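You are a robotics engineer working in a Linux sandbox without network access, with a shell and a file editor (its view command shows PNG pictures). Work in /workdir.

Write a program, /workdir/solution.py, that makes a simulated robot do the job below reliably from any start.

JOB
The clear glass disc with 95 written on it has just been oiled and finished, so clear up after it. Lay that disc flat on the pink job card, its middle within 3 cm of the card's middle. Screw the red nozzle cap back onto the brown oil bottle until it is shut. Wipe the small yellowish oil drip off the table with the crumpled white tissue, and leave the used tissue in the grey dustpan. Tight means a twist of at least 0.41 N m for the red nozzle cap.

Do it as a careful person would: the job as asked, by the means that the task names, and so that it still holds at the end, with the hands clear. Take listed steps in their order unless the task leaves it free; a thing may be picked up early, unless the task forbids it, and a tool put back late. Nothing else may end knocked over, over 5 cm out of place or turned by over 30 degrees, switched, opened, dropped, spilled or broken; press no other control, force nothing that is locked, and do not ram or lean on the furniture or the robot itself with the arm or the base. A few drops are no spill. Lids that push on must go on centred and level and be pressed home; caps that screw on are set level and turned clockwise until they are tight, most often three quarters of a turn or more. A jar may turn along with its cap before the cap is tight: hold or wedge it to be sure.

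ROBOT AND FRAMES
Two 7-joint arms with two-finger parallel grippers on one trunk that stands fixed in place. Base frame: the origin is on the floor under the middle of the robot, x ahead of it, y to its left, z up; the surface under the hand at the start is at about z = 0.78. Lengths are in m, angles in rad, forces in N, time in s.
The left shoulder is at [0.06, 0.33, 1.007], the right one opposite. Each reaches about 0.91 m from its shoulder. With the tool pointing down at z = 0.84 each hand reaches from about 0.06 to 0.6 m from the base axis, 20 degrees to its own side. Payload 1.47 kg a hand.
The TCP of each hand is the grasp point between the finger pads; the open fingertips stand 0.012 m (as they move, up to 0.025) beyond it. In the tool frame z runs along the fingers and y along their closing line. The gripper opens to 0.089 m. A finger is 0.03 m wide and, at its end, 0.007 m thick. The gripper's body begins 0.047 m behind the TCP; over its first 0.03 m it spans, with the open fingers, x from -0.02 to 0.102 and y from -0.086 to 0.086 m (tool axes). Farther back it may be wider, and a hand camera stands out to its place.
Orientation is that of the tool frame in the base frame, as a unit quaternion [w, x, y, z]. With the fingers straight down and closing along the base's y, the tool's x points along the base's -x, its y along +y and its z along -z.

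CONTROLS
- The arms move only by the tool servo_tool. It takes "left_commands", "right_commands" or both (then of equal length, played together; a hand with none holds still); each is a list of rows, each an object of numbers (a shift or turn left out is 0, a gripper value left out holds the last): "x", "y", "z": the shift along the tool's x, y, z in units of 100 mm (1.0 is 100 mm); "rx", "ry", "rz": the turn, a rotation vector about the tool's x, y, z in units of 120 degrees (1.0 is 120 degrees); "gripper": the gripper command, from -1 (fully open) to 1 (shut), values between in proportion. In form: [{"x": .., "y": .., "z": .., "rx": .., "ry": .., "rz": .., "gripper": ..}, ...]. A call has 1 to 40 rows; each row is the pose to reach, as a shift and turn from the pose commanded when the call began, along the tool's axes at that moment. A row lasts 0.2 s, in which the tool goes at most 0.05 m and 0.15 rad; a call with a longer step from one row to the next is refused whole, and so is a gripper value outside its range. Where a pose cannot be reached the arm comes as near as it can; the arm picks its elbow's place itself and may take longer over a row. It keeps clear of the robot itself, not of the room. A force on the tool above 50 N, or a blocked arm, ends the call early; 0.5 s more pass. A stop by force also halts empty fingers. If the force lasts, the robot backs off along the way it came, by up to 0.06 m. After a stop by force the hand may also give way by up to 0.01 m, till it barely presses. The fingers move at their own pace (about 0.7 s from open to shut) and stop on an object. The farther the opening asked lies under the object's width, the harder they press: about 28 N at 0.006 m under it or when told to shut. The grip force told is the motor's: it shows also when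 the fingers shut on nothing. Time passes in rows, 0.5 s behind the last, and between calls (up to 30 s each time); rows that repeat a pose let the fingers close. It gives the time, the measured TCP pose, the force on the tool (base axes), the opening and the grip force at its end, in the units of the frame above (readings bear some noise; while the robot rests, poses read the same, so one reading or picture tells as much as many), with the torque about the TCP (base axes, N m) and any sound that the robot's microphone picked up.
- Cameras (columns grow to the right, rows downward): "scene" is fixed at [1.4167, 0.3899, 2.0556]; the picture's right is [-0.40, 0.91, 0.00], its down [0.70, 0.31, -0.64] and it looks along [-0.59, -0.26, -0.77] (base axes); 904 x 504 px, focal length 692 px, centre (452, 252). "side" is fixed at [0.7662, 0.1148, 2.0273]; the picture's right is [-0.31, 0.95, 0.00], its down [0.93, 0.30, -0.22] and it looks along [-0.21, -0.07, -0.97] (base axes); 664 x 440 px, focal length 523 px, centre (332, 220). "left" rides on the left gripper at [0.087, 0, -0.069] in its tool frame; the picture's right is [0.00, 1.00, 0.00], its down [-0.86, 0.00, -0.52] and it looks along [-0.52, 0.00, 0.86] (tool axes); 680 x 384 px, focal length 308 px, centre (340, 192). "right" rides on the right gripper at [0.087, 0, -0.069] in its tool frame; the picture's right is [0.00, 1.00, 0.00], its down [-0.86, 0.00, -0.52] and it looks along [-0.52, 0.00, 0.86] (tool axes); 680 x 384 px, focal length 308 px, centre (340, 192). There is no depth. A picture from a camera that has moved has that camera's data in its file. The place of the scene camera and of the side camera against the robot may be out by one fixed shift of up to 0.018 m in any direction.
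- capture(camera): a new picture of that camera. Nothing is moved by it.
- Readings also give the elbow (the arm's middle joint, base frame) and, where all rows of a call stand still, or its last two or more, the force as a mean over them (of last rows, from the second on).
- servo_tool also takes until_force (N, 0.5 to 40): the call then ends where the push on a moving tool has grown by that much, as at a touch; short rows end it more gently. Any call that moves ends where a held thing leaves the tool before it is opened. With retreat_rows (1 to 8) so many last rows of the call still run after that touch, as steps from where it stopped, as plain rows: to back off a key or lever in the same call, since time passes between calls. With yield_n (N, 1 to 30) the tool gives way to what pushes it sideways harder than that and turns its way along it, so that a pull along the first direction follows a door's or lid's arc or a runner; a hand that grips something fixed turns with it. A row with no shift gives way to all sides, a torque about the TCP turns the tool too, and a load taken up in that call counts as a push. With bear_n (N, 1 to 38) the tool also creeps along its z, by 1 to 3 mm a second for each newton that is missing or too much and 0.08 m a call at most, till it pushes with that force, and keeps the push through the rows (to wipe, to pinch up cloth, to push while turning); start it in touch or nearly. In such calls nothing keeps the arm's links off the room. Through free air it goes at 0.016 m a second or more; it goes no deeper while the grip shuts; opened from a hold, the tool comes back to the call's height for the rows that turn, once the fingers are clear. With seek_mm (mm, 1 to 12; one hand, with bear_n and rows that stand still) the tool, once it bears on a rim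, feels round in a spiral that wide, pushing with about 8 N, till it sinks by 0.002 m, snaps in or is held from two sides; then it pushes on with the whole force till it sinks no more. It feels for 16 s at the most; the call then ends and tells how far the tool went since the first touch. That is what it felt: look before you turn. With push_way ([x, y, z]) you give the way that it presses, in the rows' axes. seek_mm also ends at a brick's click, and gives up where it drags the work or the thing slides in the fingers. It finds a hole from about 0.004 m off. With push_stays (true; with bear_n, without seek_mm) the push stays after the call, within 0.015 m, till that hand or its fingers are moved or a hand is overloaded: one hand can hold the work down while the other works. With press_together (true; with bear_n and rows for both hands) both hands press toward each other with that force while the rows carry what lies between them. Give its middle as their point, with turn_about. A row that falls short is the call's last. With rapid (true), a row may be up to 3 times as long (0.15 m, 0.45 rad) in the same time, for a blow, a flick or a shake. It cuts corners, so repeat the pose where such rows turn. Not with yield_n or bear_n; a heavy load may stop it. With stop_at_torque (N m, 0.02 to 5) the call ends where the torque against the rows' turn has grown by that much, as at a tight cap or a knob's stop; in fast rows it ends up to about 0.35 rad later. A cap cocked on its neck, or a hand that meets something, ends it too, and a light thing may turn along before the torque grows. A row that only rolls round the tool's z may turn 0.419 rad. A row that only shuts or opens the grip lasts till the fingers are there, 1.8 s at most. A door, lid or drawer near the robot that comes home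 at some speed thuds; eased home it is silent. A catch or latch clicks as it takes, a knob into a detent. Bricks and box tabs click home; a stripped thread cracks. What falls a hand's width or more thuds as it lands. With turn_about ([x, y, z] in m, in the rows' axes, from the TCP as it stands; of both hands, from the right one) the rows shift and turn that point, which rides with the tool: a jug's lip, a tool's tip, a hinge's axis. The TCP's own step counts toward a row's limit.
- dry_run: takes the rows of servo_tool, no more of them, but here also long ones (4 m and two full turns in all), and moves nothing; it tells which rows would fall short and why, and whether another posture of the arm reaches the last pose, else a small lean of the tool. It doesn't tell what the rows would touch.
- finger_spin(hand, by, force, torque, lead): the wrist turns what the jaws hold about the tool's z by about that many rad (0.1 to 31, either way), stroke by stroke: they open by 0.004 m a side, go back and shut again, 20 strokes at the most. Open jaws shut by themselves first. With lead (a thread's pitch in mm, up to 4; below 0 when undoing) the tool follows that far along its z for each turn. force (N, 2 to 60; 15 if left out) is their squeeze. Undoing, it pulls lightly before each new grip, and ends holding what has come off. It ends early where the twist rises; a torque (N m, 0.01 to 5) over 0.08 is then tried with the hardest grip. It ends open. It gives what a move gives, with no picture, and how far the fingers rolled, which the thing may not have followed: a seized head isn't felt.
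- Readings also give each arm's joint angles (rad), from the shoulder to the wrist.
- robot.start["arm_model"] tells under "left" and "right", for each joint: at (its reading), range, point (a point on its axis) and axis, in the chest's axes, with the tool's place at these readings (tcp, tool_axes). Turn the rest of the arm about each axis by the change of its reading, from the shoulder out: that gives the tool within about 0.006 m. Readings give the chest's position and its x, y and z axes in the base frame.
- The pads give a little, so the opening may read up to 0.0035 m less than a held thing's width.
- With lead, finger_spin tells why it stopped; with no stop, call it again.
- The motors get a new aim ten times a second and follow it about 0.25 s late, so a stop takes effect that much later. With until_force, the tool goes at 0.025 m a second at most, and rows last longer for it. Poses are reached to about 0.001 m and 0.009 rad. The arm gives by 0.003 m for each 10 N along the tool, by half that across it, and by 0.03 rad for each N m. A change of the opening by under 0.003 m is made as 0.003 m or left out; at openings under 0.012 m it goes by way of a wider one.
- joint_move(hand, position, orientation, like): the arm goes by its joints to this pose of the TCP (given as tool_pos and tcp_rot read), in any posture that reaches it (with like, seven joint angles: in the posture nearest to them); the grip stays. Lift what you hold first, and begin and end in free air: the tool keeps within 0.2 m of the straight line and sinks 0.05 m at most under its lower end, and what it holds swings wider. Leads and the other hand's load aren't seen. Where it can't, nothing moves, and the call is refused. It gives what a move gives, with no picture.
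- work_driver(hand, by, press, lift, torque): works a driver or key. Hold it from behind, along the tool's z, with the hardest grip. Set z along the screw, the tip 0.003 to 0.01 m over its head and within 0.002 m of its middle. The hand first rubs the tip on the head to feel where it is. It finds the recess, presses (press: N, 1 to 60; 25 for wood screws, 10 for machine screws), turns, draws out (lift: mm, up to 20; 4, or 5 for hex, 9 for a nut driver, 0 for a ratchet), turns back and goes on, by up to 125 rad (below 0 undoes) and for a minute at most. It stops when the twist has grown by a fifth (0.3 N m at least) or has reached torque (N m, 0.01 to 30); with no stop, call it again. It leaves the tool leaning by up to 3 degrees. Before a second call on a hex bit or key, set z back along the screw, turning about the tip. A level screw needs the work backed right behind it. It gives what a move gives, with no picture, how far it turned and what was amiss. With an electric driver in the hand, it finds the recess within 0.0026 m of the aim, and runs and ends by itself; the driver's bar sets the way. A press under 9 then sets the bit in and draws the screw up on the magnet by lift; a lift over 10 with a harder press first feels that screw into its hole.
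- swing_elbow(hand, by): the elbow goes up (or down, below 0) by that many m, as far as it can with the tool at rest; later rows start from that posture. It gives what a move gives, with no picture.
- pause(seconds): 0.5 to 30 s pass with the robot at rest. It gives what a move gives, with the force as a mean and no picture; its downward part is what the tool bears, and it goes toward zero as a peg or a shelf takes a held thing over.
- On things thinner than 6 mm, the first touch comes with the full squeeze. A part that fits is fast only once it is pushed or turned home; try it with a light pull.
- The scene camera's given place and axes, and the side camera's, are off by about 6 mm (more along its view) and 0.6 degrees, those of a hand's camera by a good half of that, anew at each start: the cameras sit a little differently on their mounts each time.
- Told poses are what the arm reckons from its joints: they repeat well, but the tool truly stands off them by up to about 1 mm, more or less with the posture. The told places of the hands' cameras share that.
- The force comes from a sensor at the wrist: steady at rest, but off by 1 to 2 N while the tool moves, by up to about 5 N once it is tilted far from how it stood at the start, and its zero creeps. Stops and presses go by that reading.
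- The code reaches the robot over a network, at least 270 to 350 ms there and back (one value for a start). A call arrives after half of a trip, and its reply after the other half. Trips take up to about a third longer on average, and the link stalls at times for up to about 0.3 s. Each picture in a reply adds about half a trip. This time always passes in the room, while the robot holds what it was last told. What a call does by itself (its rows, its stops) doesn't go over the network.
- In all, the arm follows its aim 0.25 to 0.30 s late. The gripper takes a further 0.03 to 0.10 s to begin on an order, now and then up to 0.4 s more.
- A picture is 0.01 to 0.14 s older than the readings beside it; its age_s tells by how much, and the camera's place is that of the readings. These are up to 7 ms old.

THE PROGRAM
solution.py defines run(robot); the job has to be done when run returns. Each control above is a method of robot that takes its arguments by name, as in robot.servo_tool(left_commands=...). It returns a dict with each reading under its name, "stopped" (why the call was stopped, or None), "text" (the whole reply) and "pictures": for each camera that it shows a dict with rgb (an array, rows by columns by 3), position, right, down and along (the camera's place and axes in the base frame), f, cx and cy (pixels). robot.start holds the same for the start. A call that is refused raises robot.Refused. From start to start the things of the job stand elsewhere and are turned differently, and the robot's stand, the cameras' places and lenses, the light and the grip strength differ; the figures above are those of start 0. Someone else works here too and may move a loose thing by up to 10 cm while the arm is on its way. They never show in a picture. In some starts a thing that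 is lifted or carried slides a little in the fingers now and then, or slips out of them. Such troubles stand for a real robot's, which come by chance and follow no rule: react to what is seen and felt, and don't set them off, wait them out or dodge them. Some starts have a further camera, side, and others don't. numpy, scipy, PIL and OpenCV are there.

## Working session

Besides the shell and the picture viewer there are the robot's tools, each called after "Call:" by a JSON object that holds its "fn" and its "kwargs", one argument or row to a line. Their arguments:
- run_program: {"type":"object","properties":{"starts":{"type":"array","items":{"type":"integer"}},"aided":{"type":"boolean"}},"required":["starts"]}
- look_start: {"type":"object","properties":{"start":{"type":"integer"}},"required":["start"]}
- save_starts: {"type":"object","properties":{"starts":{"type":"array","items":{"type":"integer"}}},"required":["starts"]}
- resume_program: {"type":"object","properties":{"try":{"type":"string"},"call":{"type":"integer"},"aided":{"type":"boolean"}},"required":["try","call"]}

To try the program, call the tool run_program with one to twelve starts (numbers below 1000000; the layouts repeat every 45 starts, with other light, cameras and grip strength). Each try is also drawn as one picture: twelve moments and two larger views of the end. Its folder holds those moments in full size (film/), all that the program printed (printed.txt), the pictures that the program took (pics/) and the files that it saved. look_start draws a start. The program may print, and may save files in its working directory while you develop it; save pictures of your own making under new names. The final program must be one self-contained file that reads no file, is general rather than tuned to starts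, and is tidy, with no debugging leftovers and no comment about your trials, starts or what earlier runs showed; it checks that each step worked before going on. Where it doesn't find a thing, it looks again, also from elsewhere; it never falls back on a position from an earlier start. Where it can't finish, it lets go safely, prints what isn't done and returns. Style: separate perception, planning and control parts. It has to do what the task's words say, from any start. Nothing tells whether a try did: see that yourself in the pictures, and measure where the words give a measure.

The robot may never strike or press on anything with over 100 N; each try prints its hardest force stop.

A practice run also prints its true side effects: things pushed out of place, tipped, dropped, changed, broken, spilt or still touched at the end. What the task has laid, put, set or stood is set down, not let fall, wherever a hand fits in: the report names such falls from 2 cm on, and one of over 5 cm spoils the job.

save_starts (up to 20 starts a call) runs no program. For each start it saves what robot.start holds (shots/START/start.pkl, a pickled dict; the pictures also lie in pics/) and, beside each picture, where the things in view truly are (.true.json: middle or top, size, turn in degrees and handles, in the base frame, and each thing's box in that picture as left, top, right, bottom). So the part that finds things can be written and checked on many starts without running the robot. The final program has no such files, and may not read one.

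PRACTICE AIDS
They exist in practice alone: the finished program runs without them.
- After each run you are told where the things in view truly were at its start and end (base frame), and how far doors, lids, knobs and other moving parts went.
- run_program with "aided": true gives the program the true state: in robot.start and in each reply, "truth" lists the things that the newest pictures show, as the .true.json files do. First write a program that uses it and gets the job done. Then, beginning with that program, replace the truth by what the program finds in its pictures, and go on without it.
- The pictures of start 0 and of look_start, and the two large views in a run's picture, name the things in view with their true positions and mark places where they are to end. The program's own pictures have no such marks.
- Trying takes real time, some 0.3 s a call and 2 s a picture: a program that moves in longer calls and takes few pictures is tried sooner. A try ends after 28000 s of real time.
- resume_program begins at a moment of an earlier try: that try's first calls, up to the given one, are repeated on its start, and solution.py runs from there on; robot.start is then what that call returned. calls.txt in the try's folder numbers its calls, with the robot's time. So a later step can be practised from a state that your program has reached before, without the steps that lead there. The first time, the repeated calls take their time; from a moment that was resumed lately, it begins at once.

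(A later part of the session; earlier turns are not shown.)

View /workdir/dev/m.png

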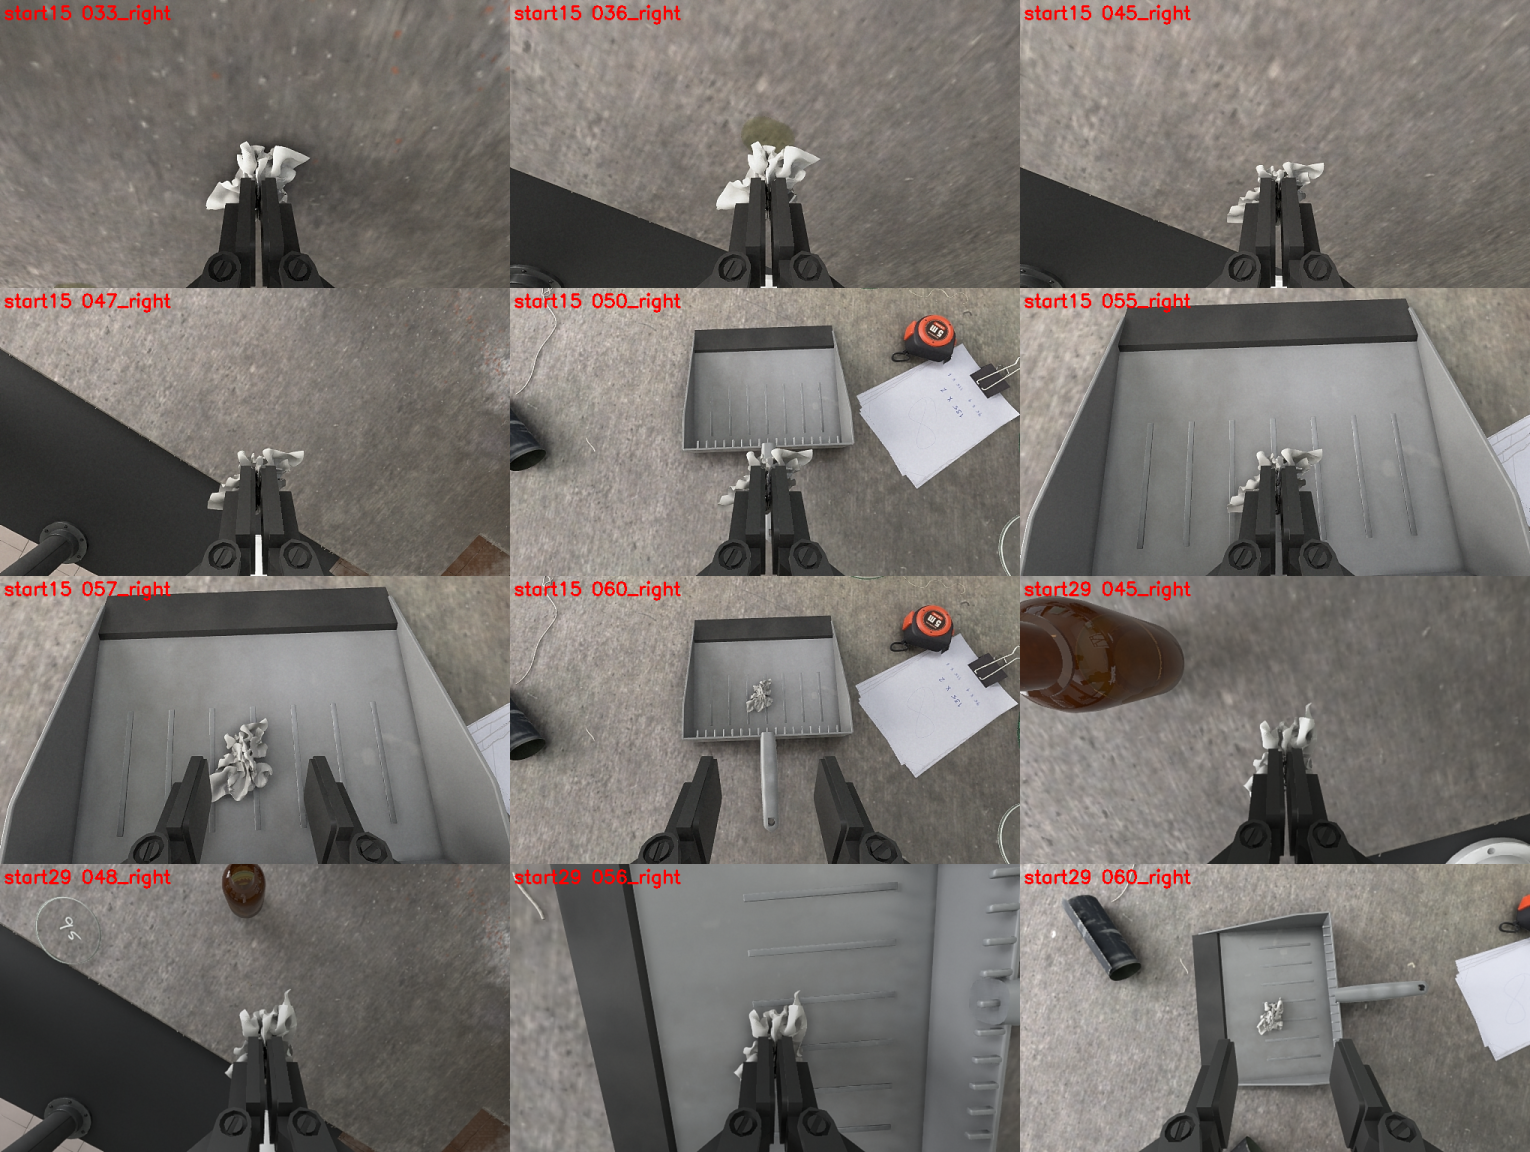

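```bash
cd /workdir/dev; wc -l p*.py; cat build.sh; cat p0_head.py; cat p1a.py
```

```text
   88 p0_head.py
  135 p1a.py
  247 p1b.py
   45 p1c.py
  343 p2_planning.py
  112 p3_control.py
  404 p4_job.py
 1374 total
cd /workdir/dev && cat p0_head.py p1a.py p1b.py p1c.py p2_planning.py p3_control.py p4_job.py > ../solution.py && python3 -c "import ast;ast.parse(open('/workdir/solution.py').read())"
"""Clear up after an oiled glass disc: disc onto the job card, cap onto the bottle,
oil drip wiped up, tissue into the dustpan.

Parts: geometry, perception (pictures to places), planning (places to hand poses),
control (poses to robot calls) and the job's steps, each of which checks its result.

A hand's pose is (x, y, z, heading, lean).  The heading is the compass direction of the
hand's camera side; the lean tips the fingers from straight down toward the heading.
"""
from itertools import combinations

import cv2
import numpy as np
from scipy.optimize import least_squares, minimize
from scipy.sparse import coo_matrix
from scipy.sparse.csgraph import dijkstra
from scipy.spatial.transform import Rotation

# ======================================================================================
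# Geometry
# ======================================================================================

TABLE = 0.78
FULL_OPEN = 0.0887
TRAVEL_Z = TABLE + 0.20         # at this TCP height the fingers pass over everything
CAMERA_MOUNT = np.array([0.087, 0.0, -0.069])

DISC_RADIUS, DISC_THICKNESS = 0.0475, 0.005
CARD_SIZE = np.array([0.127, 0.076])
# Outlines of the round things: (radius, height) from the foot up.
CAP_OUTLINE = [(0.0165, 0.0), (0.0165, 0.016), (0.0095, 0.017), (0.0095, 0.019),
               (0.0048, 0.023), (0.0024, 0.044)]
BOTTLE_OUTLINE = [(0.023, 0.0), (0.0255, 0.004), (0.0255, 0.074), (0.0235, 0.081),
                  (0.019, 0.087), (0.0128, 0.091), (0.0128, 0.108)]
BOTTLE_HEIGHT = BOTTLE_OUTLINE[-1][1]
# The dustpan in its own axes: origin in the middle of its floor, x toward the lip.
PAN_BACK, PAN_KNEE, PAN_FRONT, PAN_LIP, PAN_HANDLE = -0.083, -0.037, 0.084, 0.129, -0.209
PAN_HALF_WIDTH, PAN_WALL, PAN_FLOOR = 0.12, 0.045, 0.005


def wrap(angle):
    return (angle + np.pi) % (2 * np.pi) - np.pi


def direction(angle):
    return np.stack([np.cos(angle), np.sin(angle)], -1)


def bearing(vector):
    return np.arctan2(vector[..., 1], vector[..., 0])


def distance(a, b):
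    """Distance in the table's plane."""
    return np.linalg.norm(np.asarray(a)[..., :2] - np.asarray(b)[..., :2], axis=-1)


def make_pose(xy, z, heading, lean=0.0):
    xy = np.asarray(xy, float)
    return np.stack(np.broadcast_arrays(xy[..., 0], xy[..., 1], z, heading, lean), -1)


def raised(pose, by):
    return pose + np.array([0.0, 0.0, by, 0.0, 0.0])


def tool_axes(pose):
    """Rotation matrices, with the tool's axes as columns, for one pose or many."""
    c, s = np.cos(pose[..., 3]), np.sin(pose[..., 3])
    cl, sl = np.cos(pose[..., 4]), np.sin(pose[..., 4])
    return np.stack([np.stack([c * cl, s * cl, sl], -1),
                     np.stack([s, -c, 0 * c], -1),
                     np.stack([c * sl, s * sl, -cl], -1)], -1)


def placed(points, place):
    """Points (x, y, height) of a thing that stands at (x, y, yaw), in the base frame."""
    c, s = np.cos(place[2]), np.sin(place[2])
    turn = np.array([[c, s, 0.0], [-s, c, 0.0], [0.0, 0.0, 1.0]])
    return np.asarray(points) @ turn + [place[0], place[1], TABLE]


def fingertip_reach(opening):
    """How far the fingertips stand beyond the TCP; their linkage swings on an arc."""
    return np.interp(opening, [0.0, 0.03, 0.045, 0.06, 0.075, FULL_OPEN],
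                     [0.0255, 0.0252, 0.024, 0.0215, 0.0175, 0.0125])



# ======================================================================================
# Perception
# ======================================================================================

WORK_AREA = np.array([[0.12, -0.62], [1.16, 0.70]])     # the part of the table in reach


class Grid:
    """Square cells over a rectangle of the table; rows run along x."""

    def __init__(self, corners, cell):
        self.origin, self.cell = np.array(corners[0]), cell
        ticks = [np.arange(low, high, cell) for low, high in np.transpose(corners)]
        self.xy = np.stack(np.meshgrid(*ticks, indexing="ij"), -1)

    @classmethod
    def around(cls, xy, reach, cell):
        return cls([np.subtract(xy[:2], reach), np.add(xy[:2], reach)], cell)

    def place(self, index):
        return self.origin + np.asarray(index) * self.cell


def at_height(xy, height):
    xy = np.asarray(xy)
    return np.stack(np.broadcast_arrays(xy[..., 0], xy[..., 1], TABLE + height), -1)


class Camera:
    """A pinhole camera in the base frame."""

    def __init__(self, position, axes, focal, centre):
        self.position, self.axes, self.focal, self.centre = position, axes, focal, centre

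    def remounted(self, error):
        """The camera shifted and turned along its own axes."""
        return Camera(self.position + self.axes @ error[:3],
                      self.axes @ Rotation.from_rotvec(error[3:]).as_matrix(),
                      self.focal, self.centre)

    def project(self, points):
        seen = (points - self.position) @ self.axes
        return self.centre + self.focal * seen[..., :2] / np.maximum(seen[..., 2:], 1e-3)

    def cast(self, pixels, height=0.0):
        """Where the pixels' rays meet a level plane at that height over the table."""
        slope = (np.asarray(pixels) - self.centre) / self.focal
        rays = slope @ self.axes[:, :2].T + self.axes[:, 2]
        length = (TABLE + height - self.position[2]) / np.minimum(rays[..., 2], -0.02)
        return self.position[:2] + length[..., None] * rays[..., :2]


class View:
    """A picture with its camera.  Colours are given as multiples of the table's."""

    def __init__(self, picture, mount_error=np.zeros(6), hidden=()):
        self.told = Camera(np.array(picture["position"], float),
                           np.transpose([picture[axis] for axis in ("right", "down", "along")]),
                           picture["f"], np.array([picture["cx"], picture["cy"]]) - 0.5)
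        self.camera = self.told.remounted(mount_error)
        rgb = np.asarray(picture["rgb"], np.float32)
        self.pixels = np.dstack(np.indices(rgb.shape[:2])[::-1])
        blocked = np.zeros(rgb.shape[:2], np.uint8)
        for corners in hidden:
            outline = np.clip(self.camera.project(corners), -3000, 3000).astype(np.int32)
            cv2.fillConvexPoly(blocked, cv2.convexHull(outline), 1)
        self.clear = blocked == 0
        ground = self.camera.cast(self.pixels)
        table = self.clear & (ground > WORK_AREA[0] + [0.12, 0.0]).all(2) & (ground < WORK_AREA[1]).all(2)
        table &= (np.ptp(rgb, axis=2) < 0.25 * rgb.max(2)) & (rgb.max(2) > 55)
        self.rgb = (rgb + 4) / (np.median(rgb[table] if table.sum() > 500 else rgb.reshape(-1, 3), 0) + 4)

    def sample(self, layer, points):
        """A layer of the picture at a 2-D array of points, and which of them are seen."""
        pixels = self.camera.project(points).astype(np.float32)
        seen = cv2.remap(self.clear.astype(np.float32), pixels, None, cv2.INTER_LINEAR) > 0.99
        return cv2.remap(layer, pixels, None, cv2.INTER_LINEAR, borderMode=cv2.BORDER_REPLICATE), seen

    @property
    def grey(self):
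        return self.rgb.mean(2)


def blurred(image, sigma):
    return cv2.GaussianBlur(image, (0, 0), sigma)


def texture_matches(one, other, grid, half=14, search=10):
    """Pairs of pixels that show the same spot of the table's grain in two views."""
    grains, both = [], True
    for view in (one, other):
        grey, seen = view.sample(view.grey, at_height(grid.xy, 0.0))
        grains.append(np.clip(blurred(grey, 0.9) - blurred(grey, 4.0), -0.15, 0.15))
        both = both & seen & (distance(grid.xy, view.camera.position) < 0.45)
    reach = half + search
    usable = cv2.erode(both.astype(np.uint8), np.ones((2 * reach + 1,) * 2), borderValue=0)
    pairs = []
    for i, j in np.argwhere(usable[::half, ::half]) * half:
        fit = cv2.matchTemplate(grains[1][i - reach:i + reach + 1, j - reach:j + reach + 1],
                                grains[0][i - half:i + half + 1, j - half:j + half + 1],
                                cv2.TM_CCOEFF_NORMED)
        a, b = np.unravel_index(fit.argmax(), fit.shape)
        if fit[a, b] > 0.45 and 0 < min(a, b) and max(a, b) < 2 * search:
            lines = np.array([fit[a - 1:a + 2, b], fit[a, b - 1:b + 2]])
            shift = [a, b] + 0.5 * (lines @ [1, 0, -1]) / (lines @ [1, -2, 1] - 1e-9) - search
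            pairs.append([one.camera.project(at_height(grid.place([i, j]), 0.0)),
                          other.camera.project(at_height(grid.place([i, j] + shift), 0.0))])
    return np.reshape(pairs, (-1, 2, 2))


def find_mount_error(views):
    """How a hand's camera really sits: so that its views of the table agree."""
    grid = Grid(WORK_AREA + [[0.10, 0.0], [0.0, 0.0]], 0.0015)
    matches = [(one.told, other.told, texture_matches(one, other, grid))
               for one, other in combinations(views, 2)]
    usual = np.array([0.004] * 3 + [0.006] * 3)

    def misfit(error):
        gaps = [one.remounted(error * usual).cast(pairs[:, 0])
                - other.remounted(error * usual).cast(pairs[:, 1]) for one, other, pairs in matches]
        return np.concatenate([np.concatenate(gaps).ravel() / 0.0007, error])

    rough = least_squares(misfit, np.zeros(6), loss="soft_l1").x
    return least_squares(misfit, rough, loss="cauchy").x * usual


def finger_blocks(opening):
    """Corners, in tool axes, of convex blocks that cover the fingers and their linkage."""
    gap, tip = opening / 2, fingertip_reach(opening)
    slices = [(0.019, gap - 0.003, gap + 0.011, tip + 0.004),
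              (0.021, gap - 0.003, gap + 0.022, tip - 0.045),
              (0.024, gap - 0.012, gap + 0.042, tip - 0.070)]
    return [np.array([(x * width, side * y, z) for width, *span, z in slices[i:i + 2]
                      for y in span for x in (-1, 1)]) for side in (-1, 1) for i in (0, 1)]
```

```bash
cd /workdir/dev; cat p1b.py
```

```text
class Sighting:
    """Where a thing was seen, (x, y) or (x, y, yaw), and how well it matched (0 to 1)."""

    def __init__(self, place, quality):
        self.place, self.quality = np.asarray(place, float), quality


def ramp(values, zero, one):
    return np.clip((values - zero) / (one - zero), 0.0, 1.0)


def blobs(mask, smallest, gap=3):
    """The indices of each connected part of a mask, small gaps closed."""
    closed = cv2.morphologyEx(mask.astype(np.uint8), cv2.MORPH_CLOSE, np.ones((gap, gap)))
    count, labels, stats, _ = cv2.connectedComponentsWithStats(closed)
    return [np.argwhere(labels == i) for i in range(1, count) if stats[i, cv2.CC_STAT_AREA] >= smallest]


def in_work_area(xy):
    return ((xy > WORK_AREA[0]) & (xy < WORK_AREA[1])).all(-1)


def fit_shape(likeness, gap, start, softness):
    """Fits a shape, given by the points' signed distance from it, to their likeness (0 to 1)."""
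    def cover(place, soft):
        return 0.5 - 0.5 * np.tanh(gap(place) / soft)

    place = np.array(start, float)
    for soft in (3 * softness, softness):
        place = least_squares(lambda p: cover(p, soft) - likeness, place, max_nfev=20,
                              x_scale=[0.01, 0.01, 0.1][:len(place)], ftol=1e-4).x
    inside = cover(place, softness)
    near = gap(place) < 0.008
    overlap = np.minimum(inside, likeness)[near].sum() / (np.maximum(inside, likeness)[near].sum() + 1)
    return Sighting(place, overlap)


def rectangle_gap(xy, place, size):
    offset, along = xy - place[:2], direction(place[2])
    local = np.stack([offset @ along, offset @ [-along[1], along[0]]], -1)
    return (np.abs(local) - np.divide(size, 2)).max(-1)


def sight_card(view):
    red, green, blue = np.moveaxis(view.rgb, 2, 0)
    pink = ramp((red + blue) / green, 2.12, 2.28) * ramp(blue / green, 1.02, 1.08) * ramp(red, 0.65, 0.85)
    for blob in blobs((pink > 0.5) & view.clear, 300, gap=7):
        spots = view.camera.cast(blob[:, ::-1], 0.002)
        middle, sides, angle = cv2.minAreaRect(spots.astype(np.float32))
        if not (0.05 < max(sides) < 0.15 and in_work_area(np.array(middle))):
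            continue
        grid = Grid.around(middle, 0.13, 0.002)
        likeness, seen = view.sample(pink, at_height(grid.xy, 0.002))
        likeness = cv2.morphologyEx(likeness, cv2.MORPH_CLOSE, np.ones((7, 7)))
        fits = [fit_shape(likeness[seen], lambda p: rectangle_gap(grid.xy[seen], p, CARD_SIZE),
                          [*middle, np.radians(angle + turn)], 0.0015) for turn in (0, 90)]
        fit = max(fits, key=lambda each: each.quality)
        shown = seen[rectangle_gap(grid.xy, fit.place, CARD_SIZE) < 0.004].mean()
        if fit.quality > 0.8 and shown > 0.65:
            yield Sighting(fit.place, fit.quality * shown)


def sight_disc(view):
    """The glass shows by its bright rim; its width tells it from the other discs."""
    red, green, _ = np.moveaxis(blurred(view.rgb, 0.7), 2, 0)
    glint = np.log(green ** 2.5 / red ** 1.5)
    glint -= blurred(glint, 3.0)
    ridge = np.clip(glint / 0.08, -1, 1)
    grid = Grid(WORK_AREA, 0.0015)
    ridges, seen = view.sample(ridge, at_height(grid.xy, DISC_THICKNESS))
    seen &= distance(grid.xy, view.camera.position) < 0.42
    offsets = Grid.around([0, 0], 36.5 * grid.cell, grid.cell).xy + grid.cell / 2
    ring = (np.abs(np.linalg.norm(offsets, axis=2) - RIM_RADIUS) < 0.0009).astype(np.float32)
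    scores = cv2.filter2D(ridges * seen, -1, ring / ring.sum(), borderType=cv2.BORDER_CONSTANT)
    spokes, radii = direction(np.linspace(0, 2 * np.pi, 90, endpoint=False)), np.arange(0.042, 0.053, 0.0002)
    for _ in range(3):
        middle = grid.place(np.unravel_index(scores.argmax(), scores.shape))
        scores[distance(grid.xy, middle) < 0.03] = 0
        profiles, seen = view.sample(glint, at_height(middle + spokes[:, None] * radii[:, None], DISC_THICKNESS))
        seen = seen.all(1)
        if seen.mean() < 0.45:
            continue
        rim = (middle + spokes * radii[profiles.argmax(1), None])[seen]
        fit = least_squares(lambda xy: distance(rim, xy) - RIM_RADIUS, middle, loss="cauchy", f_scale=0.0005)
        on_rim = np.abs(fit.fun) < 0.0012
        writing = np.percentile(view.sample(glint, at_height(Grid.around(fit.x, 0.02, 0.001).xy, DISC_THICKNESS))[0], 96)
        if DEBUG: DL.append((fit.x,on_rim.mean(),seen.mean(),writing))
        if on_rim.mean() > 0.55 and writing > 0.09:
            yield Sighting(fit.x, on_rim.mean() * seen.mean())


def fit_upright(view, likeness, outline, start, foot=0.0):
    """Fits the outline of a round thing that stands with its foot at that height."""
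    radii, heights = np.transpose(outline)
    levels = np.union1d(heights, np.arange(0, heights[-1], 0.004))
    radii, levels = np.interp(levels, heights, radii), levels + foot
    rim = start[:2] + (radii[:, None, None] + 0.014) * direction(np.arange(0, 6.2, 0.4))
    pixels = view.camera.project(at_height(rim, levels[:, None])).reshape(-1, 2)
    window = np.zeros(view.clear.shape, np.uint8)
    cv2.fillConvexPoly(window, cv2.convexHull(np.clip(pixels, -3000, 3000).astype(np.int32)), 1)
    chosen = np.argwhere(window & view.clear & np.isfinite(likeness))
    if len(chosen) < 100:
        return Sighting(start, 0.0)
    chosen = chosen[::len(chosen) // 5000 + 1]
    crossings = view.camera.cast(chosen[None, :, ::-1], levels[:, None])
    fit = fit_shape(likeness[tuple(chosen.T)],
                    lambda xy: (distance(crossings, xy) - radii[:, None]).min(0), start[:2], 0.0007)
    rim = fit.place + radii[:, None, None] * direction(np.arange(0, 6.2, 0.4))
    fit.shown = view.sample(likeness, at_height(rim, levels[:, None]))[1].mean()
    return fit


def cap_colour(view):
    red, green, blue = np.moveaxis(view.rgb, 2, 0)
    return (red > 1.7 * green) & (green < 1.22 * blue) & (green < 0.62) & view.clear


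def bottle_colour(view):
    red, green, blue = np.moveaxis(view.rgb, 2, 0)
    return (red > 1.15 * green) & (green > 1.12 * blue) & (blue < 0.5) & view.clear


def cap_likeness(view):
    red, green, blue = np.moveaxis(view.rgb, 2, 0)
    likeness = ramp(red / green, 1.1, 1.6) * ramp(green / blue, 1.4, 1.25) * ramp(green, 0.95, 0.75)
    glare = (green > 0.7) & (red > 1.05 * green) & (red < 1.3 * green)
    glare = cv2.morphologyEx(glare.astype(np.uint8), cv2.MORPH_OPEN, np.ones((3, 3)))
    return np.where(glare, np.nan, likeness)


def sight_upright(view, colour, likeness, outline, foot=0.0):
    radius, height = np.max(outline, axis=0)
    for blob in blobs(colour, 60, gap=7):
        middle = view.camera.cast(blob.mean(0)[::-1], foot + 0.45 * height)
        scale = np.linalg.norm(at_height(middle, foot + 0.45 * height) - view.camera.position) / view.camera.focal
        if in_work_area(middle) and 0.2 < len(blob) * scale ** 2 / (np.pi * radius ** 2) < 5:
            fit = fit_upright(view, likeness, outline, middle, foot)
            if fit.quality > 0.72 and fit.shown > 0.55:
                yield Sighting(fit.place, fit.quality * fit.shown)


def sight_cap(view, foot=0.0):
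    return sight_upright(view, cap_colour(view), cap_likeness(view), CAP_OUTLINE, foot)


def sight_bottle(view):
    return sight_upright(view, bottle_colour(view), ramp(view.rgb[..., 2], 0.76, 0.46), BOTTLE_OUTLINE)


def skirt_height(view, axis, facing):
    """Seen from the side: how high the lower edge of a cap stands on that axis, or None."""
    heights = np.arange(0.082, 0.137, 0.0004)
    skirt = at_height(axis + CAP_OUTLINE[0][0] * direction(facing + np.linspace(-0.6, 0.6, 25)), heights[:, None])
    red, green, blue = np.moveaxis(view.sample(blurred(view.rgb, 1.0), skirt)[0], 2, 0)
    cap = ramp(red / green, 1.1, 1.3) * ramp(green / blue, 1.2, 1.08)
    step = cv2.filter2D(cap, -1, np.repeat([-1.0, 1.0], 15)[:, None] / 15, borderType=cv2.BORDER_REPLICATE)
    edges = heights[step.argmax(0)][step.max(0) > 0.5]
    return np.median(edges) if len(edges) > 4 else None


def sight_tissue(view, height=0.018):
    """A compact white wad, creased all over, that ends sharply on plain ground."""
    grid = Grid(WORK_AREA, 0.0015)
    white, seen = view.sample(view.rgb.min(2), at_height(grid.xy, height))
    seen &= distance(grid.xy, view.camera.position) < 0.45
    ground = cv2.medianBlur(np.clip(100 * np.where(seen, white, 1), 50, 255).astype(np.uint8), 91) / 100
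    white = white / ground
    creases = np.abs(blurred(white, 1.0) - blurred(white, 2.5))
    for blob in blobs((white > 1.35) & seen, 250, gap=5):
        wad = np.zeros(white.shape, np.uint8)
        cv2.fillConvexPoly(wad, cv2.convexHull(blob[:, ::-1].astype(np.int32)), 1)
        middle, sides, _ = cv2.minAreaRect(grid.place(blob).astype(np.float32))
        border = cv2.dilate(wad, np.ones((11, 11))) > cv2.dilate(wad, np.ones((5, 5)))
        if not (0.03 < min(sides) and max(sides) < 0.09 and seen[border].mean() > 0.9):
            continue
        inner = cv2.erode(wad, np.ones((7, 7))) > 0
        if DEBUG: WL.append((np.array(middle),min(sides),max(sides),len(blob)/wad.sum(), np.median(creases[inner]), np.median(white[border]), np.median(white[inner])/np.median(white[border]), np.median(white[inner])))
        if len(blob) > 0.55 * wad.sum() and np.median(creases[inner]) > 0.052 and np.median(white[inner]) > 1.45 * np.median(white[border]):
            yield Sighting(grid.place(np.argwhere(wad).mean(0)), ramp(np.median(creases[inner]), 0, 0.15))


def oil_map(view, grid):
    """How much yellower each cell is than the table around it, and where that can be told."""
    rgb, seen = view.sample(view.rgb, at_height(grid.xy, 0.0))
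    red, green, blue = np.moveaxis(blurred(rgb, 0.002 / grid.cell), 2, 0)
    plain = seen & (red < 1.2 * green) & (red > 0.85 * green) & (green > 0.5) & (green < 1.35)
    plain = cv2.erode(plain.astype(np.uint8), np.ones((5, 5))).astype(np.float32)
    yellow = np.log(green / blue)
    ground = plain * (yellow < 0.06)
    around = blurred(yellow * ground, 0.03 / grid.cell) / (blurred(ground, 0.03 / grid.cell) + 1e-3)
    return (yellow - around) * plain, plain > 0


def sight_drip(view):
    grid = Grid(WORK_AREA, 0.002)
    oil, plain = oil_map(view, grid)
    plain &= distance(grid.xy, view.camera.position) < 0.42
    for blob in blobs((oil > 0.06) & plain, 50):
        middle, sides, _ = cv2.minAreaRect(grid.place(blob).astype(np.float32))
        around = distance(grid.xy, middle) < max(sides) / 2 + 0.006
        if DEBUG: print('   oil', np.round(middle,3), np.round(sides,3), 'plain %.2f oil %.3f' % (plain[around].mean(), oil[tuple(blob.T)].mean()))
        if max(sides) < 0.08 and plain[around].mean() > 0.9:
            yield Sighting(middle, ramp(oil[tuple(blob.T)].mean(), 0.0, 0.3) * ramp(len(blob), 0, 200))


def merged(views, layers, grid, height):
    """The mean, over the views that see each cell, of a layer of each; and where any does."""
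    samples = [view.sample(layer, at_height(grid.xy, height)) for view, layer in zip(views, layers)]
    weights = [seen * (distance(grid.xy, view.camera.position) < 0.5) for view, (_, seen) in zip(views, samples)]
    total = sum(value * weight for (value, _), weight in zip(samples, weights))
    return (total / np.maximum(sum(weights), 1)).astype(np.float32), sum(weights) > 0


def sight_pan(views):
    """The dustpan shows by its long dark lip with a smooth floor on one side of it."""
    grid = Grid(WORK_AREA, 0.004)
    darks = [ramp(view.grey, 0.78, 0.58) for view in views]
    dark, seen = merged(views, darks, grid, 0.003)
    seen &= grid.xy[..., 0] > 0.25
    lip = (PAN_LIP - PAN_FRONT, 2 * PAN_HALF_WIDTH)
    offsets = Grid.around([0, 0], 38.5 * grid.cell, grid.cell).xy + grid.cell / 2
    best = (0.0, None)
    for yaw in np.radians(np.arange(0, 180, 5)):
        gap = rectangle_gap(offsets, np.array([0, 0, yaw]), lip)
        kernel = (gap < 0) / (gap < 0).sum() - 1.5 * ((gap > 0) & (gap < 0.02)) / ((gap > 0) & (gap < 0.02)).sum()
        scores = cv2.filter2D(dark * seen, -1, kernel, borderType=cv2.BORDER_CONSTANT)
        if scores.max() > best[0]:
            best = (scores.max(), [*grid.place(np.unravel_index(scores.argmax(), scores.shape)), yaw])
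    if DEBUG: print('   pan', best)
    if best[0] < 0.3:
        return
    near = seen & (distance(grid.xy, best[1]) < 0.16)
    fit = fit_shape(dark[near], lambda p: rectangle_gap(grid.xy[near], p, lip), best[1], 0.002)
    grain, _ = merged(views, [np.abs(blurred(view.grey, 0.8) / blurred(view.grey, 2.0) - 1) for view in views], grid, 0.003)
    sides = []
    for yaw in (fit.place[2], fit.place[2] + np.pi):
        place = np.array([*(fit.place[:2] - (PAN_LIP + PAN_FRONT) / 2 * direction(yaw)), yaw])
        floor = seen & (rectangle_gap(grid.xy, place, (0.14, 0.2)) < 0)
        sides.append((np.median(grain[floor]) if floor.sum() > 200 else np.median(grain[seen]), place))
    (smooth, place), (rough, _) = sorted(sides, key=lambda side: side[0])
    if DEBUG: print('   pan', fit.quality, smooth, rough)
    if fit.quality > 0.6 and smooth < 0.8 * rough:
        yield Sighting(place, fit.quality)
RIM_RADIUS=0.047
DEBUG=0
```

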